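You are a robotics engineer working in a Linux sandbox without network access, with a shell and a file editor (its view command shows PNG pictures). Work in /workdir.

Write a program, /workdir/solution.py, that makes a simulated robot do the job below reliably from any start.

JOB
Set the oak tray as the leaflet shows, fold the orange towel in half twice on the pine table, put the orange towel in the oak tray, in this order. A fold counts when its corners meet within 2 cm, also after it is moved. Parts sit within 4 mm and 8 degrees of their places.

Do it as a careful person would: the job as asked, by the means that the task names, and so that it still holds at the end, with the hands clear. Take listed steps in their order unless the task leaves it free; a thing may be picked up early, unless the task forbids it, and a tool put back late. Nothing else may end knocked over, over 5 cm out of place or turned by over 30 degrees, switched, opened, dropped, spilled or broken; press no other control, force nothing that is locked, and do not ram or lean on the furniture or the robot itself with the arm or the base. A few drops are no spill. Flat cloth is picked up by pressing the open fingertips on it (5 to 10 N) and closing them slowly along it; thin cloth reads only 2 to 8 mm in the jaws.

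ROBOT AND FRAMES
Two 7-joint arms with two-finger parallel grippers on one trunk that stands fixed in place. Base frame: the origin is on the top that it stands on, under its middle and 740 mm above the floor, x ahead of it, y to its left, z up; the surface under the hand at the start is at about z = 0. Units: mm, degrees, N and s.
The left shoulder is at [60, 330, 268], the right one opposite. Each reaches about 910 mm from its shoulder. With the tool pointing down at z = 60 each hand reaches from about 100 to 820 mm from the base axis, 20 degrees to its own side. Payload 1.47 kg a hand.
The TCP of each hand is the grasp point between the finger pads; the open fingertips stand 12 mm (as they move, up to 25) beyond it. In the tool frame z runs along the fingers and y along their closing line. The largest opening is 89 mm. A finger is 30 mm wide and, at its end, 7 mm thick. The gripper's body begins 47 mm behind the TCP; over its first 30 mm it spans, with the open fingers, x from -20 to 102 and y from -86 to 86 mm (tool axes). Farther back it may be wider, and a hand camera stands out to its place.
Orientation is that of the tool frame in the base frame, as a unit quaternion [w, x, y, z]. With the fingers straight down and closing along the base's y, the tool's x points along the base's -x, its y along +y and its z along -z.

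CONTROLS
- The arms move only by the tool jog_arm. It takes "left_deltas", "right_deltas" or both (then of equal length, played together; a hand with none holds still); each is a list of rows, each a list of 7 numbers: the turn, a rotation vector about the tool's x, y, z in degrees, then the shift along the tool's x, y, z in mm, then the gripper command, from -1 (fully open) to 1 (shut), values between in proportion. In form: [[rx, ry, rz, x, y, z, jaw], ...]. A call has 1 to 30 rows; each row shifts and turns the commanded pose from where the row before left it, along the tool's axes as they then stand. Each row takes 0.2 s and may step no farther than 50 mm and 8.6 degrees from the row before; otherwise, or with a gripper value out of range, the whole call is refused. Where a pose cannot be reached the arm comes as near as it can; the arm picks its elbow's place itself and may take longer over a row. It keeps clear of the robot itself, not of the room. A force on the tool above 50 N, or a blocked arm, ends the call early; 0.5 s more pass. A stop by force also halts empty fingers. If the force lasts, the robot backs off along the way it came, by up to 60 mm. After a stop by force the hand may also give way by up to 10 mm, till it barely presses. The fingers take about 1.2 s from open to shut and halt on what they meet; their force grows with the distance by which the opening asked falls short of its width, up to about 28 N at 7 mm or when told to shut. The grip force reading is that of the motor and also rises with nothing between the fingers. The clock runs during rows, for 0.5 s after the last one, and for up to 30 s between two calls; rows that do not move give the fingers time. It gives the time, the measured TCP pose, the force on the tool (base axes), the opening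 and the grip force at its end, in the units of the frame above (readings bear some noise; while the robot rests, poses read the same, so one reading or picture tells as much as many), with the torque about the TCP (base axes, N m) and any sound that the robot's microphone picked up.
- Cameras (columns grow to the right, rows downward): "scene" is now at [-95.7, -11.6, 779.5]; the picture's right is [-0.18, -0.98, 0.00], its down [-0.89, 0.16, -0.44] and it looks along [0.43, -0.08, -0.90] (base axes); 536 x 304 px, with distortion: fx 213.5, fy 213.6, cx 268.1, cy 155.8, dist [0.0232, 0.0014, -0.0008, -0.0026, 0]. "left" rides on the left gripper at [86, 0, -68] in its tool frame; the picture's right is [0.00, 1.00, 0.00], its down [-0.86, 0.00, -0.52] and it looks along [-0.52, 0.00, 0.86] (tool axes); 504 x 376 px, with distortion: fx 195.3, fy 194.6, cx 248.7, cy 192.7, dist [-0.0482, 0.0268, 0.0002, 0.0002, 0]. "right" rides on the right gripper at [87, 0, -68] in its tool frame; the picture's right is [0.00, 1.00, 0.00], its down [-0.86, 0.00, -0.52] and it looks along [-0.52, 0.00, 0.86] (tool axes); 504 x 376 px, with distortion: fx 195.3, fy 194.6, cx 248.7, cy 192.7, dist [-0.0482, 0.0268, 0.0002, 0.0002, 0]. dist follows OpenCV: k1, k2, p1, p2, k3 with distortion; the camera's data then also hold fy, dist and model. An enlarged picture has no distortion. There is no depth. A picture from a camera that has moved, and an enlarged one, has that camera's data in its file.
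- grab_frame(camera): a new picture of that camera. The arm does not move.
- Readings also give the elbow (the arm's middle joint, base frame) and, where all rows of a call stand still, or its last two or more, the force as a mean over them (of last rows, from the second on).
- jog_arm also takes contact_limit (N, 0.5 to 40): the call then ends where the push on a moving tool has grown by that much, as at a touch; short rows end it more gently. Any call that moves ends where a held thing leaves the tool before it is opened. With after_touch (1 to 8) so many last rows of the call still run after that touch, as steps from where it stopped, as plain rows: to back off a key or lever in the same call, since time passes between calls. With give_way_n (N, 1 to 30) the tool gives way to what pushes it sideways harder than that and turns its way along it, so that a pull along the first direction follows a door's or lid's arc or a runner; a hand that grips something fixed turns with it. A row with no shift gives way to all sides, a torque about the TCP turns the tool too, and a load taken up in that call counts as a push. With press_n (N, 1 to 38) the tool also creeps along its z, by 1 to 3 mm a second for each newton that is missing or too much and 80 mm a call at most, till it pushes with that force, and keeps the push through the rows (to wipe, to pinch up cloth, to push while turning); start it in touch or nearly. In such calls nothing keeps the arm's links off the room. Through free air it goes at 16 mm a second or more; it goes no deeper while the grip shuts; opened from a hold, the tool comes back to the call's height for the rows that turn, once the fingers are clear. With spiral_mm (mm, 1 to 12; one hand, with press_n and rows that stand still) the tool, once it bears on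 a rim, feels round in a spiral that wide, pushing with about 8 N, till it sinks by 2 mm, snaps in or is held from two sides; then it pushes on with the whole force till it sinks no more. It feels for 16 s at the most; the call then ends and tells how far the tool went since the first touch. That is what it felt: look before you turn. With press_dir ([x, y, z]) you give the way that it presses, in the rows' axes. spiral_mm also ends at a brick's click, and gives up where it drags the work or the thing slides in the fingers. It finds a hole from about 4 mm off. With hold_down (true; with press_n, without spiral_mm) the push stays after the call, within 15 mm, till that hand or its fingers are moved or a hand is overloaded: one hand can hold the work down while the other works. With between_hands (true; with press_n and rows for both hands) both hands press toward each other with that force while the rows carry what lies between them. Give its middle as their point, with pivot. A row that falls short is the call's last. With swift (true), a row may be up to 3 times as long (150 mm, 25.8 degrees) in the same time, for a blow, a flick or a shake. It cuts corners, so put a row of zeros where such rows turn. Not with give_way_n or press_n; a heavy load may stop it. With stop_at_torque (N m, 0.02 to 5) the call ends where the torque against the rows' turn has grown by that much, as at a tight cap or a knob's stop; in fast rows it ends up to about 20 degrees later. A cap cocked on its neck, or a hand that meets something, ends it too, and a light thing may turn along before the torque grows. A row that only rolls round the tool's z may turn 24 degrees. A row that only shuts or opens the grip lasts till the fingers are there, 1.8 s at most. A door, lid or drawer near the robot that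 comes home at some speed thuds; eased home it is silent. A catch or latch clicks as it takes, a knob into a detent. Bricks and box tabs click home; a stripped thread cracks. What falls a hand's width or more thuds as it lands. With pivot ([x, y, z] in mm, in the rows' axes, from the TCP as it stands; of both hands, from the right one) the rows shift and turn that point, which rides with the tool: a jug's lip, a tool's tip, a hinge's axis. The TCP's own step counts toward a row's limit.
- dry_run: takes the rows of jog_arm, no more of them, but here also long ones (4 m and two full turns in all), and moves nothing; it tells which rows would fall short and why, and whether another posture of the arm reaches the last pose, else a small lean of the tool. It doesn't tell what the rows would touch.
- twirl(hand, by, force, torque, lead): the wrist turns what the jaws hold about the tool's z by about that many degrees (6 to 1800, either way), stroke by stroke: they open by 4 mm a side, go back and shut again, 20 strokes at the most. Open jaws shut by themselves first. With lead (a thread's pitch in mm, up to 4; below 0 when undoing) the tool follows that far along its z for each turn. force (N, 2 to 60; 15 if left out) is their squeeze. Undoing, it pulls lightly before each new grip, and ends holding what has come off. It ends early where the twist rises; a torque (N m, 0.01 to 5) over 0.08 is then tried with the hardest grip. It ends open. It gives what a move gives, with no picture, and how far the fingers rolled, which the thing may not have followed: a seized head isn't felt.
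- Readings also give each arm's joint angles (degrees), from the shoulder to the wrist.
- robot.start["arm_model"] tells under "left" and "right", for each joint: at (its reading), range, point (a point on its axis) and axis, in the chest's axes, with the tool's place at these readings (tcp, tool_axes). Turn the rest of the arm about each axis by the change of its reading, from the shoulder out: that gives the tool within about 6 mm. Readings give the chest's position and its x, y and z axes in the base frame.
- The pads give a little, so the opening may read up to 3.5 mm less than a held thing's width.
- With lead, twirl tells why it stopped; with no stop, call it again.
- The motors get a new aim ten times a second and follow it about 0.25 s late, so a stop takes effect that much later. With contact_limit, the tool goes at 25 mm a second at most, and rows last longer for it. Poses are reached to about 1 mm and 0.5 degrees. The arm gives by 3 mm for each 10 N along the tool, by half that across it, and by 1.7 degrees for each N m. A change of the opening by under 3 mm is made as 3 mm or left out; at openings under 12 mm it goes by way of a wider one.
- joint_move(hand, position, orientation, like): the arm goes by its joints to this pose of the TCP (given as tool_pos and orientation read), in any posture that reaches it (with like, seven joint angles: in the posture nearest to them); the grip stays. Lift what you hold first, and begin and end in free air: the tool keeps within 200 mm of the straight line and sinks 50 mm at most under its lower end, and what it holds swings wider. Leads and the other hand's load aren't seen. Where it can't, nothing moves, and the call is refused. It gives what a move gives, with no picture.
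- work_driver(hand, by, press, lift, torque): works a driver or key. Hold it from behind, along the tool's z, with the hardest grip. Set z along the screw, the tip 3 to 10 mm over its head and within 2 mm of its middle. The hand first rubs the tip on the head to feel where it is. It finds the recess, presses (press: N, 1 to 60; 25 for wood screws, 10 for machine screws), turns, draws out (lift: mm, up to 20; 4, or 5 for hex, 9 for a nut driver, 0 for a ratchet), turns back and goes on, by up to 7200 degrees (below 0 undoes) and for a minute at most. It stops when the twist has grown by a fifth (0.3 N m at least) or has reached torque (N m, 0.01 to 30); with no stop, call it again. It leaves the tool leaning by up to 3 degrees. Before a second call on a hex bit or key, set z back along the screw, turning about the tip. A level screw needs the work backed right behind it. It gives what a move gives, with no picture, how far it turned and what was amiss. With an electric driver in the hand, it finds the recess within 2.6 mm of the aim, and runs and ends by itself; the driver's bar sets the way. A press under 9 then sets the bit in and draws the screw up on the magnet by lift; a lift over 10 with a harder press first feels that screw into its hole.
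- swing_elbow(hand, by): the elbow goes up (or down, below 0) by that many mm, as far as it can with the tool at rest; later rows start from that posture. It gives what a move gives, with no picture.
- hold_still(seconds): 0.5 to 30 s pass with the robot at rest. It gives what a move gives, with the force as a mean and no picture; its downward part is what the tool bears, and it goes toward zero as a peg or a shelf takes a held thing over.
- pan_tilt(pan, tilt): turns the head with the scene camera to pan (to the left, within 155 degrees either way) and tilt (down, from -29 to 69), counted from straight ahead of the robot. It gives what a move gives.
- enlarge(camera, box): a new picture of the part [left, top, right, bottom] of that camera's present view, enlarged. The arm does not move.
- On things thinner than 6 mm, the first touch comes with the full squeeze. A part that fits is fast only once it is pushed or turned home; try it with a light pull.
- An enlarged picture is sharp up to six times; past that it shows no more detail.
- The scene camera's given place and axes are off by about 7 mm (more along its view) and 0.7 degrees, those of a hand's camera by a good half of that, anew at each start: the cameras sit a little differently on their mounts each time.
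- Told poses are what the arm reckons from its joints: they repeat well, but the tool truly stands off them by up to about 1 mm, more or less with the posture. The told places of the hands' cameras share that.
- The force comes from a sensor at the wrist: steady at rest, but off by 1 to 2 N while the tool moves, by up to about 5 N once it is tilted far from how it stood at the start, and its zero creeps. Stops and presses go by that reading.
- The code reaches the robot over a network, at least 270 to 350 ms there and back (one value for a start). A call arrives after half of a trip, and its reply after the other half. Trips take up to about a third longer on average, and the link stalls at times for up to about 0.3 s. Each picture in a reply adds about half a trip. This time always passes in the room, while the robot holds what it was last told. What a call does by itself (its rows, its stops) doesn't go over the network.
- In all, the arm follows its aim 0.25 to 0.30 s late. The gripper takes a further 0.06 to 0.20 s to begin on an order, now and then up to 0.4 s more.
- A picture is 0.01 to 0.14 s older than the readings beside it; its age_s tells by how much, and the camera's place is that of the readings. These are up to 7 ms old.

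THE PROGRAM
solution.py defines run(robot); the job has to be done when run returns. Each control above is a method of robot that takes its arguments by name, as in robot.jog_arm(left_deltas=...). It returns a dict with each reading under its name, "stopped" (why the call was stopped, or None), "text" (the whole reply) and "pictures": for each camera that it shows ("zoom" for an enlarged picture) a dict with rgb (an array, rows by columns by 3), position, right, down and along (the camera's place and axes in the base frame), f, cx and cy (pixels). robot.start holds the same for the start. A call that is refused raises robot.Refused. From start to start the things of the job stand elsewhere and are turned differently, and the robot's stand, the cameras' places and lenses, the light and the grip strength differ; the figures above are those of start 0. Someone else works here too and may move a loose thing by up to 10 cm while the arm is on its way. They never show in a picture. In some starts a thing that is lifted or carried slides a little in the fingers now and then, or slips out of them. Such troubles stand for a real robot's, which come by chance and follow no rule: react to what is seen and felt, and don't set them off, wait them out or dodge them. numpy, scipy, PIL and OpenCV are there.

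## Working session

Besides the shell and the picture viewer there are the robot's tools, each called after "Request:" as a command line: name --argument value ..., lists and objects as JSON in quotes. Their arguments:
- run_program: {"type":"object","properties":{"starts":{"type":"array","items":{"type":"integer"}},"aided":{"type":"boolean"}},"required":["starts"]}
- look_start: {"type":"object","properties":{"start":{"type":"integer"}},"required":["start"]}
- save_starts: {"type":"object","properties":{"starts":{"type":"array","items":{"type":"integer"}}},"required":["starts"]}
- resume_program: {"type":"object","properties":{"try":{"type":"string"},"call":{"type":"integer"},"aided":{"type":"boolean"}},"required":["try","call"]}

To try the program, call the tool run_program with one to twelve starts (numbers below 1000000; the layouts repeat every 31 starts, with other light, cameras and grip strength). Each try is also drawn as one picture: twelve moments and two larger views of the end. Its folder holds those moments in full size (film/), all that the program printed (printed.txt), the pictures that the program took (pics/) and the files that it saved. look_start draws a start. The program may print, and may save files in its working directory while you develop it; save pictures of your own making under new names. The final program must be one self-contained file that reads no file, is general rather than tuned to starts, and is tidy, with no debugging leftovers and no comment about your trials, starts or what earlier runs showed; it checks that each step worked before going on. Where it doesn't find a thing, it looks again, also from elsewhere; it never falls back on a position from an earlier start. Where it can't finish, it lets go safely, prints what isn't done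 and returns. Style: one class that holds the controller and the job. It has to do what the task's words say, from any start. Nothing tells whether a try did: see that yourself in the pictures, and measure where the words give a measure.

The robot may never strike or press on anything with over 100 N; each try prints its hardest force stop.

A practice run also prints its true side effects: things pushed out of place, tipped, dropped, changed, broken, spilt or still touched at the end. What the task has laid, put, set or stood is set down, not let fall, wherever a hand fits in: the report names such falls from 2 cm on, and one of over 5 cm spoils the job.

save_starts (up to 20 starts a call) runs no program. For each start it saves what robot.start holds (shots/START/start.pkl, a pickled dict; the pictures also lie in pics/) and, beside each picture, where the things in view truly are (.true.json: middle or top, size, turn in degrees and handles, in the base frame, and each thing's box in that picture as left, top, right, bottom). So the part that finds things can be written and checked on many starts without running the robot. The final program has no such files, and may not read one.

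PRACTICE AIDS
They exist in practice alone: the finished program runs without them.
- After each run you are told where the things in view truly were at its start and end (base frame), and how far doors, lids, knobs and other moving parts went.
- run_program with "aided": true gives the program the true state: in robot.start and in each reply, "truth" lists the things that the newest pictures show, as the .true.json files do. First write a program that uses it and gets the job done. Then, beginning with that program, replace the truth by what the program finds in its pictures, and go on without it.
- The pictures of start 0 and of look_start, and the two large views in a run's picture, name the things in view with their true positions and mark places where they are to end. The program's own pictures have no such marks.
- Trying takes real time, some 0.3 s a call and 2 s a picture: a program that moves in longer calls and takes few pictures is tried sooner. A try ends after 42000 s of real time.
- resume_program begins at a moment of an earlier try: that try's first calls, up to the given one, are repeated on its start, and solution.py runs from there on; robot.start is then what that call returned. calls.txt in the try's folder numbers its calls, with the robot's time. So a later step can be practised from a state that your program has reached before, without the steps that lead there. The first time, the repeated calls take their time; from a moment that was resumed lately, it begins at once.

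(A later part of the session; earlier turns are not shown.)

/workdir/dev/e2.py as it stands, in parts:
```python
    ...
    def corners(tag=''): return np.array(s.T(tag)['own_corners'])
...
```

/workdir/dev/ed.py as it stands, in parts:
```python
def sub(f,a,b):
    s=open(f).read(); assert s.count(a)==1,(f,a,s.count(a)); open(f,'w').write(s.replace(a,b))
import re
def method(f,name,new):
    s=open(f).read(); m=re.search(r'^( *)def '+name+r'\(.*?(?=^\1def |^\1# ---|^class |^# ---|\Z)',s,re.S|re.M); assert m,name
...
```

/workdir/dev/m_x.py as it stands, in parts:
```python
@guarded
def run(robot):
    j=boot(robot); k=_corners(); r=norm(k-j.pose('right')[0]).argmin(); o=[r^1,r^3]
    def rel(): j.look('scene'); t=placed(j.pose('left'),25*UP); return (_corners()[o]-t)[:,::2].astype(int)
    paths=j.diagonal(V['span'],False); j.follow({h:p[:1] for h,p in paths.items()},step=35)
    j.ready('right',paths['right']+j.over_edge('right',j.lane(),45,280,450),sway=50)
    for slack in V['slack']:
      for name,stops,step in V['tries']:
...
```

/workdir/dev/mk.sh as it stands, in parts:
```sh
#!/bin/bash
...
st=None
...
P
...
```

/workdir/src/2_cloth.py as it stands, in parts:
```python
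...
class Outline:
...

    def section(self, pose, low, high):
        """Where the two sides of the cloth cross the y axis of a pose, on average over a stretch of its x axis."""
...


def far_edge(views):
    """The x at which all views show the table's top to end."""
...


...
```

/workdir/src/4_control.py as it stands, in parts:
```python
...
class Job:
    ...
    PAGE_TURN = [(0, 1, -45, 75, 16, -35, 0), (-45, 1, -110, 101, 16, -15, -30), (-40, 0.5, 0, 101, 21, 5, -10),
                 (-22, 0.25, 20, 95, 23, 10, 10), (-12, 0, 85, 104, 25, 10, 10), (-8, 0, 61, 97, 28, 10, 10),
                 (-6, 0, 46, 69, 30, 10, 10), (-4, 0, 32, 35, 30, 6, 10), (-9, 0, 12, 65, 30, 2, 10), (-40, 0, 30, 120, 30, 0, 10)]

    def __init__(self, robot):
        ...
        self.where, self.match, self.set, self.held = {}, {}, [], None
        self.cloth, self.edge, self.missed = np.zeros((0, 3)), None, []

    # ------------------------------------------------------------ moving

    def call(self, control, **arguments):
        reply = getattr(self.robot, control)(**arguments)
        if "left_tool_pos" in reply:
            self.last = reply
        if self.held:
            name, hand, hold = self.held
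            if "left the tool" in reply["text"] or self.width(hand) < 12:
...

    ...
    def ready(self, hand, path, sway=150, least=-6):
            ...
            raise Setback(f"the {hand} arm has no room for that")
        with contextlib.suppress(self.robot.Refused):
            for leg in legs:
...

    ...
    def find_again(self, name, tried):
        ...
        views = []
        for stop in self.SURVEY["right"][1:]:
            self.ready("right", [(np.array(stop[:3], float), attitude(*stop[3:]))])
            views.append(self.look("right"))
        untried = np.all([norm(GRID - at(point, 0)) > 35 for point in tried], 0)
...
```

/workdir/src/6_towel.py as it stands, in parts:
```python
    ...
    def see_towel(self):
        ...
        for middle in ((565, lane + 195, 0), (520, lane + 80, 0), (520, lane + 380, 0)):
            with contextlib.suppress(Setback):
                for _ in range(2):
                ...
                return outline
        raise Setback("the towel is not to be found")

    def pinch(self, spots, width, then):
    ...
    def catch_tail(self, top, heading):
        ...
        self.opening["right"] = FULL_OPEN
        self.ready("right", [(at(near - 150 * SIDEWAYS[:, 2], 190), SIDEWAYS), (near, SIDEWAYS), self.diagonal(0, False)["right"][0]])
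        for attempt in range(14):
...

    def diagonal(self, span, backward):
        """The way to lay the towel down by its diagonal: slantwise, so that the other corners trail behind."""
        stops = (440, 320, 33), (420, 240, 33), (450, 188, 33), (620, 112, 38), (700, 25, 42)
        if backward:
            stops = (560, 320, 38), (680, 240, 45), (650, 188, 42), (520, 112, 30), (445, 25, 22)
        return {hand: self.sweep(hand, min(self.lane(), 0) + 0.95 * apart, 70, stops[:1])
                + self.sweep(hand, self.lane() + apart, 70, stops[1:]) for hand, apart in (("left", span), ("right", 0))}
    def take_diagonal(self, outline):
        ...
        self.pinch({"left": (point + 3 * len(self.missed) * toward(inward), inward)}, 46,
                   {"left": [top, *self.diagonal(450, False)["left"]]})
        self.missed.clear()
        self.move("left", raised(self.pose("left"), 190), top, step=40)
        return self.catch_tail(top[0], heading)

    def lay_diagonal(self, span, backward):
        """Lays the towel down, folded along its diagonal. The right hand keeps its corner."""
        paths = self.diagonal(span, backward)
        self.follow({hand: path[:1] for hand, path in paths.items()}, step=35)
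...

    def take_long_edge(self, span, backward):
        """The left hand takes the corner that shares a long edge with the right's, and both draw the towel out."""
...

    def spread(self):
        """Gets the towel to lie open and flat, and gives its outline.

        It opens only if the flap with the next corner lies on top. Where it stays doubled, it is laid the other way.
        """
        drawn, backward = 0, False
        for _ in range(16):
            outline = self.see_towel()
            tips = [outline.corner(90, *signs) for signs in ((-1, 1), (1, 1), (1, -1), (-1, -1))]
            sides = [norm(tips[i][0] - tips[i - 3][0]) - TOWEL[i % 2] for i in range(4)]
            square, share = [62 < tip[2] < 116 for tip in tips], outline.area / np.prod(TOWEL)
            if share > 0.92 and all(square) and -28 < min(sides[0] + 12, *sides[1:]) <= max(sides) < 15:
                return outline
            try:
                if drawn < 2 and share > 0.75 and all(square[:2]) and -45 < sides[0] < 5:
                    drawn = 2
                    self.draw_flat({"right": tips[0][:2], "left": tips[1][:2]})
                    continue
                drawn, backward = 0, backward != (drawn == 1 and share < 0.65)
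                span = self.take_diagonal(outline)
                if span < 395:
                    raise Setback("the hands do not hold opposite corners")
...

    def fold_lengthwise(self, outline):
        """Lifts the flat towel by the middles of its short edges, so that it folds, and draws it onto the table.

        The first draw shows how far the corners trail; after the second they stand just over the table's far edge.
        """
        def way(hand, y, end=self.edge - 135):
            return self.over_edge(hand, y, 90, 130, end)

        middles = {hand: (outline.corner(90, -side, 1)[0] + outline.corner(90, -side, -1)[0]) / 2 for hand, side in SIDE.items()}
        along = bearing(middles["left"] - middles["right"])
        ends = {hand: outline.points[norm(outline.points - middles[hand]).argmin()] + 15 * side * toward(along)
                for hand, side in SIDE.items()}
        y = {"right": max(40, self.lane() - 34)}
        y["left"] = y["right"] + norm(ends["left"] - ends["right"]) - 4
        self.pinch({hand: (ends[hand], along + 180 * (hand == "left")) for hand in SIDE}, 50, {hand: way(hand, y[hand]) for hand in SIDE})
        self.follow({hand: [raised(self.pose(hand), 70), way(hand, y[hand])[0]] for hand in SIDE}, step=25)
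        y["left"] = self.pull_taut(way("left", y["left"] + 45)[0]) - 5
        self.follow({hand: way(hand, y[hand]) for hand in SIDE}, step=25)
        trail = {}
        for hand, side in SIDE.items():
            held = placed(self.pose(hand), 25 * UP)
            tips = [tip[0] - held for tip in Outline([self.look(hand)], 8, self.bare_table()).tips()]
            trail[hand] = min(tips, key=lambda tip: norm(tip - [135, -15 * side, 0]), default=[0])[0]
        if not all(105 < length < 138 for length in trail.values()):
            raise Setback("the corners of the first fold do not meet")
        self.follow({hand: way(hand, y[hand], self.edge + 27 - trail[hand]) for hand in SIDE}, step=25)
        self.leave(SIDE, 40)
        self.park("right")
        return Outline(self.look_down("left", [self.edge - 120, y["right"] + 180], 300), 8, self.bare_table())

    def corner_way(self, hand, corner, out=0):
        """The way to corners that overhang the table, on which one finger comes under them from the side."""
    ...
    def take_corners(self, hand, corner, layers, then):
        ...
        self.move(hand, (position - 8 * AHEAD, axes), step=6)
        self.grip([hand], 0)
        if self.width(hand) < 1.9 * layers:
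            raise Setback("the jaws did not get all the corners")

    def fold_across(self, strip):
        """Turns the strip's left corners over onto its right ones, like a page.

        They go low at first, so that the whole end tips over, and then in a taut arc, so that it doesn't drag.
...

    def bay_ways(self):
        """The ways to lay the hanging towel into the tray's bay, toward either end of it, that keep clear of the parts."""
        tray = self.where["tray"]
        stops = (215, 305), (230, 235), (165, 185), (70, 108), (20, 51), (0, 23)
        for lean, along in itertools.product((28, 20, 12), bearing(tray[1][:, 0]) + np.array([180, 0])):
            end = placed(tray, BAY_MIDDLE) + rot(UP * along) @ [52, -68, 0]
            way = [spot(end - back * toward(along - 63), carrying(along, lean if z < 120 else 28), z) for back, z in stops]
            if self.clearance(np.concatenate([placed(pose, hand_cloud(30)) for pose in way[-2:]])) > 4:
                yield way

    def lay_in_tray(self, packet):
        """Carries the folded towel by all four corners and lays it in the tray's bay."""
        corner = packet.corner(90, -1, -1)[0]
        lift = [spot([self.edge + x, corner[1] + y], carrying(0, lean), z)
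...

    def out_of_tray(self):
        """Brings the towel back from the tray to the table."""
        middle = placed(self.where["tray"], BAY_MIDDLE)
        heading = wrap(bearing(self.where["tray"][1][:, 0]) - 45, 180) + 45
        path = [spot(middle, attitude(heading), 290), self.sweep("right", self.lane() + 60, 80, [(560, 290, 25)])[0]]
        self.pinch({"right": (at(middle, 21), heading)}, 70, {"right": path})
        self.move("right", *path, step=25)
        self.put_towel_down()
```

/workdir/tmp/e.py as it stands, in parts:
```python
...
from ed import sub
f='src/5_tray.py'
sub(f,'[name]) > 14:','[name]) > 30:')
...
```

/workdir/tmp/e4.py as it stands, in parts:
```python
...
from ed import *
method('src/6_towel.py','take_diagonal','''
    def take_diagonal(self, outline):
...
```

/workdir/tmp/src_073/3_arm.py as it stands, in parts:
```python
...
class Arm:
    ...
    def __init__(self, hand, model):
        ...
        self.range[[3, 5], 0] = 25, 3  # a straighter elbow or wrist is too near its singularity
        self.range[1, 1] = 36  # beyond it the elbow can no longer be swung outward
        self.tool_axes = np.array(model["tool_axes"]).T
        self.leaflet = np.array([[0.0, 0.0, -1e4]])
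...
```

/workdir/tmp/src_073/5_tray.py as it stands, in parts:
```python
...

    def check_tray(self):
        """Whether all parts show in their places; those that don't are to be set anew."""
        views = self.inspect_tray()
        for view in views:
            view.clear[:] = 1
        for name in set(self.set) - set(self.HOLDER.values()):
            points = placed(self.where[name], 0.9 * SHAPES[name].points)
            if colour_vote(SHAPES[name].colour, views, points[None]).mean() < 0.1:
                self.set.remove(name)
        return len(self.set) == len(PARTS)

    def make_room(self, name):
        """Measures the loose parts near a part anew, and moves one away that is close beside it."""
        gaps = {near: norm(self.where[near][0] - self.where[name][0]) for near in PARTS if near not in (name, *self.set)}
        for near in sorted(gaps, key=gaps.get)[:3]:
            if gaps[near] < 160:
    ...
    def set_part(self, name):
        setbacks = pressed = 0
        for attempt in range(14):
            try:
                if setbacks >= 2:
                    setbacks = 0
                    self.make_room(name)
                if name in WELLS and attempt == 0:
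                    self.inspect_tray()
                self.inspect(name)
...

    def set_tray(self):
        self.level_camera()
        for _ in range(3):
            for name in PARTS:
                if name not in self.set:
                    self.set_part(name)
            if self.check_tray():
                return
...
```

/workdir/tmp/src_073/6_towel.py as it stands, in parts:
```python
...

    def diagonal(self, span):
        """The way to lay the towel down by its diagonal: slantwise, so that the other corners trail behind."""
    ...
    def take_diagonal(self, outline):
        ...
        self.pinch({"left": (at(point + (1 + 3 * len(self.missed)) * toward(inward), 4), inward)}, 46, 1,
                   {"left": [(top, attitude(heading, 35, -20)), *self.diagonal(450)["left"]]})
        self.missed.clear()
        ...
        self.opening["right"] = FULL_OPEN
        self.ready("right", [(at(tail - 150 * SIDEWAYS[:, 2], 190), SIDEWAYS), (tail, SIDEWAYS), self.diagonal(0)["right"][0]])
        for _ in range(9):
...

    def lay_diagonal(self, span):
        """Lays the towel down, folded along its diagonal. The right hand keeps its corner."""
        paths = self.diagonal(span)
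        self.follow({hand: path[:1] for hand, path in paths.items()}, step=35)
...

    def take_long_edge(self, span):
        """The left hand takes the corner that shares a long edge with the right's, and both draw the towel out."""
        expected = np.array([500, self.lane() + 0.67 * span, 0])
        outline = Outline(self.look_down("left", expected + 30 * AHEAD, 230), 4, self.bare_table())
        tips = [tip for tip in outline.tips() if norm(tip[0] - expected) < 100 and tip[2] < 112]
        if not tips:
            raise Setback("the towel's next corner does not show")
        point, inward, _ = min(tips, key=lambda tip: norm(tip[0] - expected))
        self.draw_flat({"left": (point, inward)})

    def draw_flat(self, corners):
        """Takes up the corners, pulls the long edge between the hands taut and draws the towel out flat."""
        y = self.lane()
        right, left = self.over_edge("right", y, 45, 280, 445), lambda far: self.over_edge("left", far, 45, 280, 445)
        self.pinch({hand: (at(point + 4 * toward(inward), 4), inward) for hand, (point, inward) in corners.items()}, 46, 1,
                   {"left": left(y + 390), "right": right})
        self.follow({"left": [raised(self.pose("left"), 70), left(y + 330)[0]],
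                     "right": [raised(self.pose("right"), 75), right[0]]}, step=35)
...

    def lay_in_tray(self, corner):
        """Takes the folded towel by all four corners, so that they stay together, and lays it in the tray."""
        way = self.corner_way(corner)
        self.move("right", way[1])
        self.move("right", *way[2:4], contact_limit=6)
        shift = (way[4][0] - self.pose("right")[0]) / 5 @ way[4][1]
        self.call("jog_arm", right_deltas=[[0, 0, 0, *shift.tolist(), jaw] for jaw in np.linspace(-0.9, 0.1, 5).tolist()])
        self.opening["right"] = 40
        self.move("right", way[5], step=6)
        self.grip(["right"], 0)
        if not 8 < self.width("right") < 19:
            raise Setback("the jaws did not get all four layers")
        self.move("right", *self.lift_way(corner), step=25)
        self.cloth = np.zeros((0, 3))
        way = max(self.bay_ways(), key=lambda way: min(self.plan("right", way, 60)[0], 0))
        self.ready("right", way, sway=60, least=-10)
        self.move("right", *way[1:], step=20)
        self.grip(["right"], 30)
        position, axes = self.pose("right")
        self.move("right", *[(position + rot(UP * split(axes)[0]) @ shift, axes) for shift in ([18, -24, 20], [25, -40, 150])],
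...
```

```bash
cd /workdir; cp -r src tmp/src_085; cat > tmp/e1.py <<'P'
import sys; sys.path.insert(0,'dev')
from ed import *
C,A,K,T,W='src/2_cloth.py','src/3_arm.py','src/4_control.py','src/5_tray.py','src/6_towel.py'
# cloth
method(C,'corner','''
    def tip_near(self, point, widest=135):
        tips = [tip for tip in self.tips() if tip[2] < widest and norm(tip[0] - point) < 100]
        return min(tips, key=lambda tip: norm(tip[0] - point), default=(point, 0, 180))

    def corner(self, along, *signs):
        """The tip nearest to that corner of the frame whose x and y have these signs."""
        pose, half = self.frame(along)
        return self.tip_near(placed(pose, at(half * signs, 0)))
''')
s=open(C).read(); a=s.index('    def section('); b=s.index('def far_edge(')
s=s[:a].rstrip('\n')+'''


def seam(views, tip, end):
    """How clearly the shadow of an edge runs over the cloth, from a tip toward another one."""
    ways = np.array([toward(angle) for angle in bearing(end - tip) + np.arange(-12, 12, 0.25)])
    points, scores = tip + 7 * UP + np.arange(140, 290, 3)[:, None] * ways[:, None], []
    for view in views:
        pixels = view.project(points)
        light = sample(view.lab, pixels)[..., 0]
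        dark = (np.minimum(light[:-8], light[8:]) - light[4:-4]).clip(0, 2) * sample(view.clear, pixels)[4:-4]
        scores.append(cv2.dilate(dark, np.ones((5, 1))).mean(1).max())
    return max(scores)


'''+s[b:]
open(C,'w').write(s)
# arm
sub(A,'''        self.range[1, 1] = 36  # beyond it the elbow can no longer be swung outward
''','''        self.range[[0, 1], [0, 1]] = -15, 36  # beyond these the elbow can no longer be swung outward
''')
# control
sub(K,'''        reply = getattr(self.robot, control)(**arguments)
''','''        try:
            reply = getattr(self.robot, control)(**arguments)
        except self.robot.Refused as refusal:
            raise Setback(f"{control} was refused: {refusal}") from refusal
''')
sub(K,"with contextlib.suppress(self.robot.Refused):","with contextlib.suppress(Setback):")
sub(K,'''        self.cloth, self.edge, self.missed = np.zeros((0, 3)), None, []
''','''        self.cloth, self.edge, self.missed = np.zeros((0, 3)), None, []
        self.folded = self.in_tray = False
''')
sub(K,'''(-22, 0.25, 20, 95, 23, 10, 10), (-12, 0, 85, 104, 25, 10, 10), (-8, 0, 61, 97, 28, 10, 10),
                 (-6, 0, 46, 69, 30, 10, 10), (-4, 0, 32, 35, 30, 6, 10), (-9, 0, 12, 65, 30, 2, 10), (-40, 0, 30, 120, 30, 0, 10)]''',
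'''(-22, 0.25, 20, 95, 23, 10, 10), (-9, 0, 90, 104, 25, 10, 10), (-5, 0, 66, 97, 28, 10, 10),
                 (-3, 0, 51, 69, 30, 10, 10), (-1, 0, 37, 35, 30, 6, 10), (-6, 0, 17, 65, 30, 2, 10),
                 (-37, 0, 35, 120, 30, 0, 10)]''')
method(K,'survey','''
    def survey_path(self, hand):
        return [(np.array(stop[:3], float), attitude(*stop[3:])) for stop in self.SURVEY[hand]]

    def avoid_leaflet(self, pose):
        sheet = [(94 - z * 145 / 265, y, z) for z, count in ((265, 22), (200, 8), (130, 8), (60, 8))
                 for y in np.linspace(-210, 210, count)]
        for arm in self.arms.values():
            arm.leaflet = placed(pose, sheet)

    def survey(self):
        """Looks the table over with both hands, calibrates their cameras and finds everything.

        The leaflet stands close to the upper arms, so it is looked for before more than the wrists move.
        """
        views = {hand: [self.look(hand)] for hand in SIDE}
        self.follow({hand: [(self.pose(hand)[0], attitude(-25 * side))] for hand, side in SIDE.items()})
        score, pose = search("leaflet", [self.look(hand) for hand in SIDE], self.open_table("leaflet"))
        if score > 0.2:
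            self.avoid_leaflet(pose)
        for hand in SIDE:
            self.ready(hand, self.survey_path(hand), sway=200, least=-30)
        for stops in zip(*map(self.survey_path, SIDE)):
            self.follow({hand: [stop] for hand, stop in zip(SIDE, stops)})
            for hand in SIDE:
                views[hand].append(self.look(hand))
        for hand in SIDE:
            self.mount[hand] = calibrate(views[hand])
            for view in views[hand]:
                view.remount(self.mount[hand])
        for name in ("leaflet", "tray", "board", *PARTS):
            score, self.where[name] = search(name, views["right"][2:] + views["left"][3:5], self.open_table(name))
            if score < 0.22 and name not in PARTS:
                self.find_again(name, [])
        self.avoid_leaflet(self.where["leaflet"])
        self.cloth = Outline(views["left"][1:4], 12, self.bare_table()).inside
        self.edge = far_edge(views["left"] + views["right"])
        self.level_camera()
''')
sub(K,'''        for stop in self.SURVEY["right"][1:]:
            self.ready("right", [(np.array(stop[:3], float), attitude(*stop[3:]))])
''','''        for stop in self.survey_path("right")[1:]:
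            self.ready("right", [stop])
''')
# tray
method(T,'check_tray','''
    def check_tray(self):
        """Looks whether all parts show in their places; those that don't are to be set anew."""
        views = self.inspect_tray()
        for view in views:
            view.clear[:] = 1
        for name in set(self.set) - set(self.HOLDER.values()):
            points = placed(self.where[name], 0.9 * SHAPES[name].points)
            if colour_vote(SHAPES[name].colour, views, points[None]).mean() < 0.1:
                self.inspect(name)
                if not self.seated(name):
                    self.set.remove(name)
        if len(self.set) < len(PARTS):
            raise Setback("the parts have not stayed in their places")
''')
method(T,'set_tray','''
    def set_tray(self):
        for name in PARTS:
            if name not in self.set:
                self.set_part(name)
        self.check_tray()
''')
# towel
sub(W,'self.diagonal(0, False)["right"][0]])','self.diagonal(0)["right"][0]])')
sub(W,'self.diagonal(450, False)','self.diagonal(450)')
sub(W,'def diagonal(self, span, backward):','def diagonal(self, span):')
sub(W,'''        if backward:
            stops = (560, 320, 38), (680, 240, 45), (650, 188, 42), (520, 112, 30), (445, 25, 22)
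''','')
sub(W,'def lay_diagonal(self, span, backward):','def lay_diagonal(self, span):')
sub(W,'paths = self.diagonal(span, backward)','paths = self.diagonal(span)')
method(W,'take_long_edge','''
    def take_long_edge(self, span):
        """The left hand takes the corner that shares a long edge with the right's, and both draw the towel out.

        That opens the towel only if the flap with this corner lies on top of the other one.
        """
        wanted, held, opposite, released = (np.array([x, self.lane() + share * span, 0])
                                            for x, share in ((500, 0.67), (700, 0), (520, 0.3), (715, 1)))
        views = self.look_down("left", [530, wanted[1]], 230)
        outline = Outline(views, 4, self.bare_table())
        point, inward, angle = outline.tip_near(wanted, 112)
        wrong_edge = seam(views, outline.tip_near(opposite)[0], outline.tip_near(released)[0])
        if angle > 112 or wrong_edge > seam(views, point, held) + 0.1:
            self.leave(["right"], 50)
            raise Setback("the towel's next corner does not lie on top")
        self.draw_flat({"left": (point, inward)})
''')
method(W,'spread','''
    def spread(self):
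        """Gets the towel to lie open and flat, and gives its outline."""
        smoothed = False
        for _ in range(12):
            outline = self.see_towel()
            tips = [outline.corner(90, *signs) for signs in ((-1, 1), (1, 1), (1, -1), (-1, -1))]
            sides = [norm(tips[i][0] - tips[i - 3][0]) - TOWEL[i % 2] for i in range(4)]
            square, share = [62 < tip[2] < 116 for tip in tips], outline.area / np.prod(TOWEL)
            if share > 0.92 and all(square) and -28 < min(sides[0] + 12, *sides[1:]) <= max(sides) < 15:
                return outline
            smoothed = not smoothed and share > 0.75 and all(square[:2]) and -45 < sides[0] < 5
            with self.attempt(self.put_towel_down):
                if smoothed:
                    self.draw_flat({"right": tips[0][:2], "left": tips[1][:2]})
                else:
                    span = self.take_diagonal(outline)
                    self.lay_diagonal(span)
                    self.take_long_edge(span)
        raise Setback("the towel does not lie flat")
''')
sub(W,'''        return self.catch_tail(top[0], heading)
''','''        span = self.catch_tail(top[0], heading)
        if span < TOWEL[0]:
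            raise Setback("the hands do not hold opposite corners")
        return span
''')
method(W,'fold_lengthwise','''
    def fold_lengthwise(self, outline):
        """Lifts the flat towel by the middles of its short edges, so that it folds, and draws it onto the table.

        Gives the places of its left and right corners, which trail behind and end just over the table's far edge.
        """
        overhang, trail = {"left": 24, "right": 19}, {"left": 120.5, "right": 119}

        def way(hand, y):
            return self.over_edge(hand, y, 90, 130, self.edge + overhang[hand] - trail[hand])

        middles = {hand: (outline.corner(90, -side, 1)[0] + outline.corner(90, -side, -1)[0]) / 2 for hand, side in SIDE.items()}
        along = bearing(middles["left"] - middles["right"])
        ends = {hand: outline.points[norm(outline.points - middles[hand]).argmin()] + 15 * side * toward(along)
                for hand, side in SIDE.items()}
        y = {"right": max(40, self.lane() - 34)}
        y["left"] = y["right"] + norm(ends["left"] - ends["right"]) - 4
        self.pinch({hand: (ends[hand], along + 180 * (hand == "left")) for hand in SIDE}, 50, {hand: way(hand, y[hand]) for hand in SIDE})
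        self.follow({hand: [raised(self.pose(hand), 70), way(hand, y[hand])[0]] for hand in SIDE}, step=25)
        y["left"] = self.pull_taut(way("left", y["left"] + 45)[0]) - 5
        self.follow({hand: way(hand, y[hand]) for hand in SIDE}, step=25)
        self.leave(SIDE, 40)
        self.park("right")
        middle = (y["left"] + y["right"]) / 2
        reckoned = np.array([[self.edge + overhang[hand], middle - side * 198, 0] for hand, side in SIDE.items()])
        strip = Outline(self.look_down("left", [self.edge - 120, middle], 300), 8, self.bare_table())
        seen = np.array([strip.corner(90, -side, -1)[0] for side in SIDE.values()])
        if norm(seen - reckoned).max() > 24 or 2 * strip.frame(90)[1][1] > TOWEL[1] / 2 + 25:
            raise Setback("the corners of the first fold do not meet")
        return reckoned
''')
method(W,'fold_across','''
    def fold_across(self, start, goal):
        """Turns the strip's left corners over onto its right ones, like a page.

        They go low at first, so that the whole end tips over, and then in a taut arc, so that it doesn't drag.
        """
        turn = [spot([self.edge + x, goal[1] + share * (start[1] - goal[1]) + y], outstretched(*angles), z)
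                for x, share, y, z, *angles in self.PAGE_TURN]
        self.take_corners("left", start, 2, turn)
        self.move("left", *turn[:-2], step=20)
        self.grip_on_the_way("left", 36, [0, -12, 0])
        self.move("left", *turn[-2:], step=15)

    def see_packet(self, expected):
        """Checks the size of the twice folded towel, and gives the place of its four corners."""
        self.park("right")
        packet = Outline(self.look_down("left", [self.edge - 120, expected[1] + 115], 220), 12, self.bare_table())
        self.cloth, corner = packet.inside, packet.corner(90, -1, -1)[0]
        if norm(corner - expected) > 28 or (2 * packet.frame(90)[1] - np.divide(TOWEL, 2)).max() > 20:
            raise Setback("the corners of the second fold do not meet")
        return corner
''')
method(W,'bay_ways','''
    def bay_ways(self):
        """The ways to lay the hanging towel into the tray's bay, toward either end of it, and to back out."""
        tray = self.where["tray"]
        stops = (215, 305), (230, 235), (165, 185), (70, 108), (20, 51), (0, 23)
        for lean, along in itertools.product((28, 20, 12), bearing(tray[1][:, 0]) + np.array([180, 0])):
            end = placed(tray, BAY_MIDDLE) + rot(UP * along) @ [52, -68, 0]
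            way = [spot(end - back * toward(along - 63), carrying(along, lean if z < 120 else 28), z) for back, z in stops]
            if self.clearance(np.concatenate([placed(pose, hand_cloud(30)) for pose in way[-2:]])) > 4:
                position, axes = way[-1]
                out = [(position - back * axes[:, 2] + z * UP, axes) for back, z in ((32, 0), (37, 45))]
                yield way + out + [(at(position, 190), attitude(split(axes)[0]))]
''')
method(W,'lay_in_tray','''
    def lay_in_tray(self, corner):
        """Carries the folded towel by all four corners and lays it in the tray's bay."""
        lift = [spot([self.edge + x, corner[1] + y], carrying(0, lean), z)
                for x, y, z, lean in ((-10, 42, 75, 35), (-70, 75, 185, 25), (-140, 100, 305, 20))]
        self.park("left")
        self.take_corners("right", corner, 4, lift)
        self.move("right", *lift, step=25)
        self.cloth = np.zeros((0, 3))
        way = max(self.bay_ways(), key=lambda way: min(self.plan("right", way, 60)[0], 4), default=None)
        if way is None:
            raise Setback("there is no room in the tray")
        self.check_hold("right", 4)
        self.in_tray = True
        self.ready("right", way, sway=60, least=-10)
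        self.move("right", *way[1:-3], step=20)
        self.grip(["right"], 30)
        self.move("right", *way[-3:], step=15)
''')
sub(W,'''        self.grip([hand], 0)
        if self.width(hand) < 1.9 * layers:
            raise Setback("the jaws did not get all the corners")
''','''        self.grip([hand], 0)
        self.check_hold(hand, layers)

    def check_hold(self, hand, layers):
        if self.width(hand) < 1.85 * layers:
            raise Setback("the jaws do not hold all the corners")
''')
method(W,'out_of_tray','''
    def out_of_tray(self, outline):
        """Brings the towel back from the tray to the table."""
        tray = self.where["tray"]
        middle = placed(tray, BAY_MIDDLE + np.clip(within(tray, outline.inside.mean(0)) - BAY_MIDDLE, [-45, -60, 0], [20, 60, 0]))
        heading = wrap(bearing(tray[1][:, 0]) - 45, 180) + 45
        path = [spot(middle, attitude(heading), 290), self.sweep("right", self.lane() + 60, 80, [(560, 290, 25)])[0]]
        self.pinch({"right": (at(middle, 21), heading)}, 70, {"right": path})
        self.move("right", *path, step=25)
        self.put_towel_down()

    def check_bay(self):
        """Checks that the towel lies in the bay, no larger than it is with its corners together."""
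        outline = self.see_bay()
        pose, half = outline.frame(0)
        off = within(self.where["tray"], pose[0]) - BAY_MIDDLE
        excess = 2 * half - np.divide(TOWEL, 2)
        if not (-18 < excess[0] < 12 and -14 < excess[1] < 5 and outline.area > 0.21 * np.prod(TOWEL)):
            raise Setback("the fold has not held")
        if abs(off[0]) > 25 or abs(off[1]) > 38:
            raise Setback("the towel does not lie inside the bay")

    def stow_towel(self):
        """Spreads the towel, folds it twice and lays it in the tray."""
        self.folded = False
        if self.in_tray:
            outline = None
            with contextlib.suppress(Setback):
                outline = self.see_bay()
            if outline:
                self.out_of_tray(outline)
                raise Setback("the towel has to be folded anew")
            self.in_tray = False
        if len(self.set) < len(PARTS):
            self.set_tray()
        left, right = self.fold_lengthwise(self.spread())
        self.fold_across(left, right)
        self.check_tray()
        self.lay_in_tray(self.see_packet(right))
        self.check_bay()
        self.folded = True
''')
open('src/7_job.py','w').write('''
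    # ------------------------------------------------------------ the whole job

    @contextlib.contextmanager
    def attempt(self, recover):
        """Ends its block at a setback, and lets go safely."""
        try:
            yield
        except Setback as setback:
            print(f"Setback: {setback}")
            with contextlib.suppress(Setback):
                recover()

    def persist(self, stage, recover, tries):
        for _ in range(tries):
            with self.attempt(recover):
                stage()
                return True
        return False

    def work(self):
        """Does the stages in their order, each only if those before it have worked. Gives what is not done."""
        for stage in ((self.survey, self.free_hands, 3), (self.set_tray, self.free_hands, 3),
                      (self.stow_towel, self.put_towel_down, 12), (self.set_tray, self.free_hands, 2)):
            if not self.persist(*stage):
                break
        for hand in SIDE:
            with contextlib.suppress(Setback):
                self.park(hand)
        steps = {**{f"setting the {name}": name in self.set for name in PARTS},
                 "folding the towel": self.folded, "putting the towel in the tray": self.folded and self.in_tray}
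        return [step for step, done in steps.items() if not done]
''')
open('src/9_main.py','w').write('''

def run(robot):
    undone = Job(robot).work()
    print("Not done: " + ", ".join(undone) if undone else "The job is done.")
''')
P
python3 tmp/e1.py && python3 tmp/a5.py; grep -h "RESULT end" runs/081_*/say.txt | cut -c1-150; grep -h -B3 "RESULT fold1" runs/081_*/say.txt | grep outline | cut -c1-170
```

```text
4 [165  21]  r [104 -39 -88] now90 >75/8 plan 16 n1 [ 60 -22 -42]
15 [166  16]  r [-33  36  45] now4 >4/-77 plan 4 n1 [ 27 -16 -15]
17 [163  31]  r [-33  36  45] now19 >18/-77 plan 17 n1 [ 12 -16  -2]
22 [175  23]  r [-33  36  45] now13 >12/-77 plan 16 n1 [ 12 -16  -2]
25 [168  41]  r [-44  47  69] now37 >37/-99 plan 18 n1 [ 12 -16  -2]
27 [171  21]  r [-33  36  45] now10 >10/-77 plan 13 n1 [  9 -16   0]
30 [169  53]  r [-76  36  95] now96 >96/-95 plan 12 n4 [102 -26 -88]
43 [168   2]  l [  69   61 -111] now4 >4/-25 plan 18 n1 [ 98 -61 -57]
44 [174  40]  r [100 -30 -67] now110 >92/8 plan 16 n1 [ 62 -23 -43]
48 [163  31]  r [103 -34 -84] now97 >83/10 plan 10 n0 
53 [175  23]  r [104 -39 -88] now97 >83/8 plan 16 n1 [ 60 -22 -42]
58 [171  21]  r [-35  36  50] now11 >2/-78 plan 13 n1 [ 10 -16   0]
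98 [163  -8]  r [25 -2  5] now31 >-1/19 plan 18 n1 [ 27 -16 -14]
115 [175  23]  r [-33  36  45] now13 >12/-77 plan 16 n1 [ 12 -16  -2]
120 [171  21]  r [-39  40  58] now13 >-6/-80 plan 13 n1 [ 27 -16 -14]
123 [169  53]  r [-77  28  90] now97 >97/-103 plan 6 n4 [103 -58 -59]
#259 27min RESULT end 18 [[-2,-2],[5,-1],[-13,4]] [204,137] [[69,-93],[72,98],[-59,110],[-66,-93]]
#467 49min RESULT end 24 [[0,0],[6,18],[-7,23]] [198,144] [[53,-96],[76,97],[-58,111],[-80,-77]]
#242 30min RESULT end 17 [[-2,2],[13,11],[-2,13]] [197,139] [[59,-99],[81,93],[-53,110],[-75,-85]]
#454 46min RESULT end 19 [[2,-4],[-9,-17],[3,-10]] [195,139] [[-65,106],[-86,-85],[48,-101],[70,91]]
#632 68min RESULT end 24 [[0,-3],[-5,-24],[11,-21]] [202,137] [[-73,99],[-77,-88],[55,-100],[78,79]]
#239 24min RESULT end 23 [[-5,0],[5,21],[-8,21]] [196,147] [[70,89],[-66,97],[-76,-97],[57,-108]]
#472 48min RESULT end 19 [[-4,-2],[-4,14],[-18,8]] [203,131] [[68,92],[-65,100],[-83,-84],[50,-111]]
#440 42min RESULT end 18 [[-3,0],[-4,-4],[-18,-3]] [205,139] [[55,-107],[77,72],[-50,110],[-77,-92]]
#204 21min RESULT end 24 [[3,-3],[-19,-2],[-17,-17]] [204,146] [[-64,93],[-68,-95],[64,-106],[88,74]]
#371 40min RESULT end 28 [[0,-4],[-23,11],[-28,-7]] [202,156] [[-59,107],[-73,-90],[62,-99],[75,96]]
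#201 22min RESULT end 26 [[5,-5],[-21,0],[-19,-16]] [199,147] [[-68,-95],[65,-104],[88,73],[-67,94]]
#409 44min RESULT end 27 [[8,-7],[-11,-9],[-5,-27]] [204,138] [[-59,102],[-54,-104],[79,-90],[75,86]]
#250 24min RESULT end 28 [[-2,1],[17,20],[3,28]] [196,152] [[56,-95],[77,101],[-56,115],[-77,-81]]
#452 44min RESULT end 15 [[-2,-3],[8,1],[-7,3]] [201,138] [[65,-96],[68,95],[-66,100],[-69,-94]]
#335 outline 527 [401,135] .87 [695,223] 90 tips [[90,0,[97,-86]],[96,2,[-1.9,-1.9]],[99,2,[73,91]],[116,0,[-6.7,-5.1]]]
#224 outline 534 [402,141] .82 [696,225] 91 tips [[94,2,[91,-92]],[95,3,[-.07,.82]],[98,3,[104,88]],[118,2,[-5.8,-4.2]]]
#433 outline 536 [407,141] .91 [696,226] 92 tips [[83,1,[86,-85]],[97,0,[1.3,1.1]],[101,0,[106,84]],[112,1,[-2.1,3.3]]]
#208 outline 542 [405,139] .95 [692,231] 89 tips [[86,3,[6.1,1.6]],[91,1,[98,-94]],[94,0,[80,89]],[99,1,[-3.0,.50]]]
#419 outline 541 [404,141] .94 [694,225] 90 tips [[89,0,[95,94]],[92,1,[98,-90]],[100,0,[2.6,.96]],[106,1,[-4.3,-1.9]]]
#598 outline 539 [415,140] .87 [696,235] 90 tips [[12,2,[124,18.7]],[86,3,[88,-84]],[98,2,[87,92]],[106,1,[2.7,1.5]]]
#204 outline 541 [406,141] .74 [696,229] 92 tips [[84,1,[6.6,.94]],[87,3,[90,-87]],[92,2,[91,93]],[109,3,[-.47,-1.3]]]
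#436 outline 499 [402,130] .71 [701,226] 90 tips [[83,3,[84,-83]],[93,2,[75,83]],[99,2,[-1.2,.90]],[107,3,[-.80,-2.7]]]
#405 outline 548 [402,142] .76 [694,223] 88 tips [[91,2,[.55,-1.1]],[95,0,[82,94]],[98,0,[-.00,1.7]],[98,1,[93,-96]]]
#169 outline 532 [416,137] .76 [697,230] 91 tips [[72,2,[70,98]],[85,3,[87,-85]],[101,1,[-.05,1.8]],[117,3,[-2.4,-5.1]]]
#337 outline 550 [406,143] .77 [694,235] 92 tips [[82,0,[8.9,2.8]],[106,3,[100,87]],[111,1,[-5.0,.28]],[118,2,[66,-94]]]
#536 outline 547 [406,144] .76 [694,222] 88 tips [[90,0,[3.7,1.2]],[95,0,[93,-97]],[104,1,[102,87]],[115,1,[-6.0,2.0]]]
#167 outline 520 [409,135] .82 [699,234] 92 tips [[81,3,[89,-82]],[82,2,[83,94]],[97,1,[1.1,2.8]],[112,3,[-7.3,-5.7]]]
#375 outline 444 [405,121] .92 [701,230] 90 tips [[83,1,[77,79]],[105,1,[-6.3,9.2]],[107,0,[58,-90]],[110,0,[-8.4,-4.0]]]
#216 outline 562 [413,147] 1.0 [692,230] 91 tips [[81,1,[7.0,2.3]],[93,3,[97,-93]],[100,2,[94,93]],[109,3,[-2.5,-2.0]]]
#418 outline 508 [405,133] .99 [699,229] 90 tips [[100,2,[96,88]],[105,0,[69,-84]],[107,2,[-5.6,11.1]],[116,0,[-2.2,-5.0]]]
```

```bash
cd /workdir; cat > tmp/e2.py <<'P'
import sys; sys.path.insert(0,'dev')
from ed import *
C,A,K,T,W,J='src/2_cloth.py','src/3_arm.py','src/4_control.py','src/5_tray.py','src/6_towel.py','src/7_job.py'
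sub(K,'''        self.folded = self.in_tray = False
''','''        self.lifts_left, self.in_tray, self.folded, self.stowed = 40, False, False, False
''')
sub(W,'''        raise Setback("the towel is not to be found")
''','''        self.in_tray = True
        raise Setback("the towel is not on the table")
''')
sub(W,'''        for _ in range(12):
            outline = self.see_towel()
''','''        while self.lifts_left:
            outline = self.see_towel()
''')
sub(W,'''            smoothed = not smoothed and''','''            self.lifts_left -= 1
            smoothed = not smoothed and''')
method(W,'out_of_tray','''
    def out_of_tray(self):
        """Brings the towel back from the tray to the table."""
        tray, self.in_tray = self.where["tray"], False
        off = within(tray, self.see_bay().inside.mean(0)) - BAY_MIDDLE
        middle = placed(tray, BAY_MIDDLE + np.clip(off, [-45, -60, 0], [20, 60, 0]))
        heading = wrap(bearing(tray[1][:, 0]) - 45, 180) + 45
        path = [spot(middle, attitude(heading), 290), self.sweep("right", self.lane() + 60, 80, [(560, 290, 25)])[0]]
        self.pinch({"right": (at(middle, 21), heading)}, 70, {"right": path})
        self.move("right", *path, step=25)
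        self.put_towel_down()
''')
method(W,'stow_towel','''
    def stow_towel(self):
        """Spreads the towel, folds it twice and lays it in the tray."""
        self.folded = False
        if self.in_tray:
            self.out_of_tray()
        if len(self.set) < len(PARTS):
            self.set_tray()
        left, right = self.fold_lengthwise(self.spread())
        self.fold_across(left, right)
        self.check_tray()
        corner, self.folded = self.see_packet(right), True
        self.lay_in_tray(corner)
        self.check_bay()
        self.stowed = True
''')
sub(J,'self.folded and self.in_tray','self.stowed')
sub(T,'''        setbacks = pressed = 0
        for attempt in range(14):
            try:
                if setbacks >= 2:
                    setbacks = 0
                    self.make_room(name)
''','''        setbacks = pressed = 0
        for attempt in range(14):
            with self.attempt(self.free_hands):
                if setbacks >= 2:
                    setbacks = 0
                    self.make_room(name)
                setbacks += 1
''')
sub(T,'''            except Setback as setback:
                print(f"Trying again: {setback}")
                setbacks += 1
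                self.free_hands()
''','''                setbacks -= 1
''')
P
python3 tmp/e2.py; cat > dev/m_f.py <<'P'
_S['max']=8; _S['cap']=105
def fine(j,tag,*more):
    k=_corners()[_S.get('order',[0,1,2,3])]
    if tag=='fold1': say('RESULT',tag,(k[1]-k[0])[:2].round(),(k[3]-k[2])[:2].round(),'over',k[:,0].round()-740,*more)
    else: d=max(norm((a-b)[:2]) for a in k for b in k); say('RESULT',tag,int(d),(k-k[0])[1:,:2].round().astype(int),'3D',max(norm(a-b) for a in k for b in k),*more); return d
def _flat(r,j):
    k=_corners(); far=np.argsort(k[:,0])[2:].tolist(); _S['order']=sorted(range(4),key=lambda i:(k[i,1]>k[:,1].mean(),i in far)); say('FLAT')
_wrap(Job,'spread',_flat)
_wrap(Job,'set_tray',lambda r,j:say('CLEARED',j.edge,j.lane()))
_wrap(Job,'fold_lengthwise',lambda r,j,o:fine(j,'fold1',(_corners()[_S['order']][:,1]-r[[1,1,0,0],1]).round()))
_wrap(Job,'see_packet',lambda r,j,e:fine(j,'fold2',(r-e)[:2]))
_wrap(Job,'see_bay',lambda r,j:fine(j,'end',2*r.frame(90)[1],r.area/100))
_wrap(Job,'take_corners',lambda r,j,h,*a:(j.look(h),h=='right' and fine(j,'gripped',j.width(h))))
@guarded
def run(robot):
    j = Job(robot); u=j.work(); j.look('scene'); say('RESULT','undone',str(u))
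P
dev/mk.sh m_f; python3 - <<'P'
import ast,builtins,sys
src=open('/workdir/solution.py').read(); t=ast.parse(src)
# crude undefined-name / attribute check
defs={n.name for n in ast.walk(t) if isinstance(n,(ast.FunctionDef,ast.ClassDef))}|{n.id for n in ast.walk(t) if isinstance(n,ast.Name) and isinstance(n.ctx,ast.Store)}|{a.arg for n in ast.walk(t) if isinstance(n,ast.arguments) for a in n.args+[x for x in (n.vararg,n.kwarg) if x]}|{(a.asname or a.name) for n in ast.walk(t) if isinstance(n,(ast.Import,ast.ImportFrom)) for a in n.names}|set(dir(builtins))|{n.name for n in ast.walk(t) if isinstance(n,ast.ExceptHandler)}
print({n.id for n in ast.walk(t) if isinstance(n,ast.Name)}-defs)
at={n.attr for n in ast.walk(t) if isinstance(n,ast.Attribute) and isinstance(n.ctx,ast.Store)}|defs
print({n.attr for n in ast.walk(t) if isinstance(n,ast.Attribute) and isinstance(n.value,ast.Name) and n.value.id=='self'}-at)
P
```

```text
set()
{'__dict__'}
```

```bash
cd /workdir; cat > dev/chk.py <<'P'
import ast,builtins,sys
src=open('/workdir/solution.py').read(); t=ast.parse(src)
fn={n.name for n in ast.walk(t) if isinstance(n,(ast.FunctionDef,ast.ClassDef))}
defs=fn|{n.id for n in ast.walk(t) if isinstance(n,ast.Name) and isinstance(n.ctx,ast.Store)}|{a.arg for n in ast.walk(t) if isinstance(n,ast.arguments) for a in n.args+[x for x in (n.vararg,n.kwarg) if x]}|{(a.asname or a.name) for n in ast.walk(t) if isinstance(n,(ast.Import,ast.ImportFrom)) for a in n.names}|set(dir(builtins))|{n.name for n in ast.walk(t) if isinstance(n,ast.ExceptHandler)}
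print('undefined',{n.id for n in ast.walk(t) if isinstance(n,ast.Name)}-defs)
at={n.attr for n in ast.walk(t) if isinstance(n,ast.Attribute) and isinstance(n.ctx,ast.Store)}|defs
print('attrs',{n.attr for n in ast.walk(t) if isinstance(n,ast.Attribute) and isinstance(n.value,ast.Name) and n.value.id=='self'}-at-{'__dict__'})
print('unused',fn-{n.id for n in ast.walk(t) if isinstance(n,ast.Name)}-{n.attr for n in ast.walk(t) if isinstance(n,ast.Attribute)})
P
cat > dev/m_s.py <<'P'
@guarded
def run(robot):
    j = Job(robot); j.survey(); say('RESULT',j.joints('left')[0],j.joints('right')[0])
P
dev/mk.sh m_s; python3 dev/chk.py
```

```text
undefined set()
attrs set()
unused {'save', 'boot', 'work', 'clear_table'}
```

Request:
run_program --starts '[123,120,43]' --aided true

```text
start 123: the program ran to its end; ended at 86 s after 36 calls; force stops 0; side effects: none; picture: runs/087_start123/film.png
truly, at the start (base frame, mm): oak tray middle [576.0, -195.0, 12.0], turned 89.0 degrees; teal miniature middle [432.0, 42.0, 14.0], turned -92.0 degrees; pink miniature middle [379.0, 117.0, 44.0], turned 69.0 degrees; yellow miniature middle [330.0, -163.0, 44.0], turned -138.0 degrees; stoneware crock middle [329.0, -53.0, 31.0], turned -134.0 degrees; wide cork middle [386.0, -148.0, 19.0], turned 93.0 degrees; china dish middle [345.0, -287.0, 20.0], turned 90.0 degrees; olive soap tablet middle [345.0, -214.0, 19.0], turned 90.0 degrees; orange towel middle [592.0, 258.0, 19.0], its own corners [[573.0, 326.0, 3.0], [477.0, 225.0, 15.0], [677.0, 197.0, 3.0], [650.0, 312.0, 9.0]], 33% lying open; pine table top [340.0, -60.0, 0.0], turned -90.0 degrees; oak tray top [575.0, -233.0, 6.0], turned 89.0 degrees; yellow t-shirt middle [606.0, -491.0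, 31.0], its own corners (two of the hem, then the upper outer ends) [[574.0, -503.0, 9.0], [600.0, -510.0, 1.0], [664.0, -578.0, 1.0], [579.0, -392.0, 2.0]], the middle of its top edge [650.0, -475.0, 2.0], 22% lying open; oak tray leaflet middle [169.0, 53.0, 133.0], turned 88.0 degrees; toiletries board middle [345.0, -100.0, 4.0], turned 90.0 degrees
truly, at the end (base frame, mm): oak tray middle [576.0, -195.0, 12.0], turned 89.0 degrees; teal miniature middle [432.0, 42.0, 14.0], turned -92.0 degrees; pink miniature middle [379.0, 117.0, 44.0], turned 69.0 degrees; yellow miniature middle [330.0, -163.0, 44.0], turned -138.0 degrees; stoneware crock middle [329.0, -53.0, 31.0], turned -134.0 degrees; wide cork middle [386.0, -148.0, 19.0], turned 93.0 degrees; china dish middle [345.0, -287.0, 20.0], turned 90.0 degrees; olive soap tablet middle [345.0, -214.0, 19.0], turned 90.0 degrees; orange towel middle [592.0, 258.0, 19.0], its own corners [[573.0, 326.0, 3.0], [477.0, 225.0, 15.0], [677.0, 197.0, 3.0], [650.0, 312.0, 9.0]], 33% lying open; pine table top [340.0, -60.0, 0.0], turned -90.0 degrees; oak tray top [575.0, -233.0, 6.0], turned 89.0 degrees; toiletries board middle [345.0, -100.0, 4.0], turned 90.0 degrees; oak tray leaflet middle [169.0, 53.0, 133.0], turned 88.0 degrees; yellow t-shirt middle [606.0, -491.0, 31.0], its own corners (two of the hem, then the upper outer ends) [[574.0, -503.0, 9.0], [600.0, -510.0, 1.0], [664.0, -578.0, 1.0], [579.0, -392.0, 2.0]], the middle of its top edge [650.0, -475.0, 2.0], 22% lying open

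start 120: the program ran to its end; ended at 89 s after 39 calls; force stops 0; side effects: none; picture: runs/087_start120/film.png
truly, at the start (base frame, mm): oak tray middle [592.0, -159.0, 12.0], turned -94.0 degrees; teal miniature middle [422.0, 67.0, 36.0], turned 83.0 degrees; pink miniature middle [345.0, 147.0, 44.0], turned 90.0 degrees; yellow miniature middle [414.0, -60.0, 36.0], turned 91.0 degrees; stoneware crock middle [345.0, -30.0, 31.0], turned 90.0 degrees; wide cork middle [345.0, -100.0, 19.0], turned 90.0 degrees; china dish middle [345.0, -237.0, 20.0], turned 90.0 degrees; olive soap tablet middle [324.0, -153.0, 19.0], turned 91.0 degrees; orange towel middle [573.0, 268.0, 22.0], its own corners [[600.0, 342.0, 3.0], [466.0, 281.0, 12.0], [632.0, 194.0, 3.0], [581.0, 331.0, 55.0]], 27% lying open; pine table top [340.0, -10.0, 0.0], turned -90.0 degrees; oak tray top [594.0, -121.0, 6.0], turned -94.0 degrees; yellow t-shirt middle [606.0, -441.0, 31.0], its own corners (two of the hem, then the upper outer ends) [[574.0, -453.0, 9.0], [600.0, -460.0, 1.0], [664.0, -528.0, 1.0], [579.0, -342.0, 2.0]], the middle of its top edge [650.0, -425.0, 2.0], 22% lying open; oak tray leaflet middle [171.0, 21.0, 133.0], turned 93.0 degrees
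truly, at the end (base frame, mm): oak tray middle [592.0, -159.0, 12.0], turned -94.0 degrees; teal miniature middle [422.0, 67.0, 36.0], turned 83.0 degrees; pink miniature middle [345.0, 147.0, 44.0], turned 90.0 degrees; yellow miniature middle [414.0, -60.0, 36.0], turned 91.0 degrees; stoneware crock middle [345.0, -30.0, 31.0], turned 90.0 degrees; wide cork middle [345.0, -100.0, 19.0], turned 90.0 degrees; china dish middle [345.0, -237.0, 20.0], turned 90.0 degrees; olive soap tablet middle [324.0, -153.0, 19.0], turned 91.0 degrees; orange towel middle [573.0, 268.0, 22.0], its own corners [[600.0, 342.0, 3.0], [466.0, 281.0, 12.0], [632.0, 194.0, 3.0], [581.0, 331.0, 55.0]], 27% lying open; pine table top [340.0, -10.0, 0.0], turned -90.0 degrees; oak tray top [594.0, -121.0, 6.0], turned -94.0 degrees; yellow t-shirt middle [606.0, -441.0, 31.0], its own corners (two of the hem, then the upper outer ends) [[574.0, -453.0, 9.0], [600.0, -460.0, 1.0], [664.0, -528.0, 1.0], [579.0, -342.0, 2.0]], the middle of its top edge [650.0, -425.0, 2.0], 22% lying open; toiletries board middle [345.0, -50.0, 4.0], turned 90.0 degrees

start 43: the program ran to its end; ended at 89 s after 36 calls; force stops 0; side effects: none; picture: runs/087_start43/film.png
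truly, at the start (base frame, mm): oak tray middle [573.0, -148.0, 12.0], turned 89.0 degrees; teal miniature middle [437.0, 41.0, 14.0], turned 88.0 degrees; pink miniature middle [371.0, 213.0, 14.0], turned -1.0 degrees; yellow miniature middle [345.0, 35.0, 44.0], turned 90.0 degrees; stoneware crock middle [345.0, -30.0, 31.0], turned 90.0 degrees; wide cork middle [418.0, 107.0, 11.0], turned -75.0 degrees; china dish middle [311.0, -276.0, 19.0], turned -45.0 degrees; olive soap tablet middle [312.0, -110.0, 19.0], turned -143.0 degrees; orange towel middle [633.0, 265.0, 23.0], its own corners [[617.0, 337.0, 3.0], [528.0, 230.0, 15.0], [718.0, 216.0, 3.0], [637.0, 337.0, 79.0]], 29% lying open; pine table top [340.0, -10.0, 0.0], turned -90.0 degrees; oak tray top [572.0, -186.0, 6.0], turned 89.0 degrees; toiletries board middle [345.0, -50.0, 4.0], turned 90.0 degrees; oak tray leaflet middle [168.0, 2.0, 133.0], turned 90.0 degrees
truly, at the end (base frame, mm): oak tray middle [573.0, -148.0, 12.0], turned 89.0 degrees; teal miniature middle [437.0, 41.0, 14.0], turned 88.0 degrees; pink miniature middle [371.0, 213.0, 14.0], turned -1.0 degrees; yellow miniature middle [345.0, 35.0, 44.0], turned 90.0 degrees; stoneware crock middle [345.0, -30.0, 31.0], turned 90.0 degrees; wide cork middle [418.0, 107.0, 11.0], turned -75.0 degrees; china dish middle [311.0, -276.0, 19.0], turned -45.0 degrees; olive soap tablet middle [312.0, -110.0, 19.0], turned -143.0 degrees; orange towel middle [633.0, 265.0, 23.0], its own corners [[617.0, 337.0, 3.0], [528.0, 230.0, 15.0], [718.0, 216.0, 3.0], [637.0, 337.0, 79.0]], 29% lying open; pine table top [340.0, -10.0, 0.0], turned -90.0 degrees; oak tray top [572.0, -186.0, 6.0], turned 89.0 degrees; toiletries board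 middle [345.0, -50.0, 4.0], turned 90.0 degrees; oak tray leaflet middle [168.0, 2.0, 133.0], turned 90.0 degrees; yellow t-shirt middle [606.0, -441.0, 31.0], its own corners (two of the hem, then the upper outer ends) [[574.0, -453.0, 9.0], [600.0, -460.0, 1.0], [664.0, -528.0, 1.0], [579.0, -342.0, 2.0]], the middle of its top edge [650.0, -425.0, 2.0], 22% lying open
```

```bash
cd /workdir; grep -h "leaflet\|SETB\|TIGHT\|TEXT\|CRASH\|RESULT\|REFUS" runs/086_*/say.txt | cut -c1-200
```

```text
grep: runs/086_*/say.txt: No such file or directory
```

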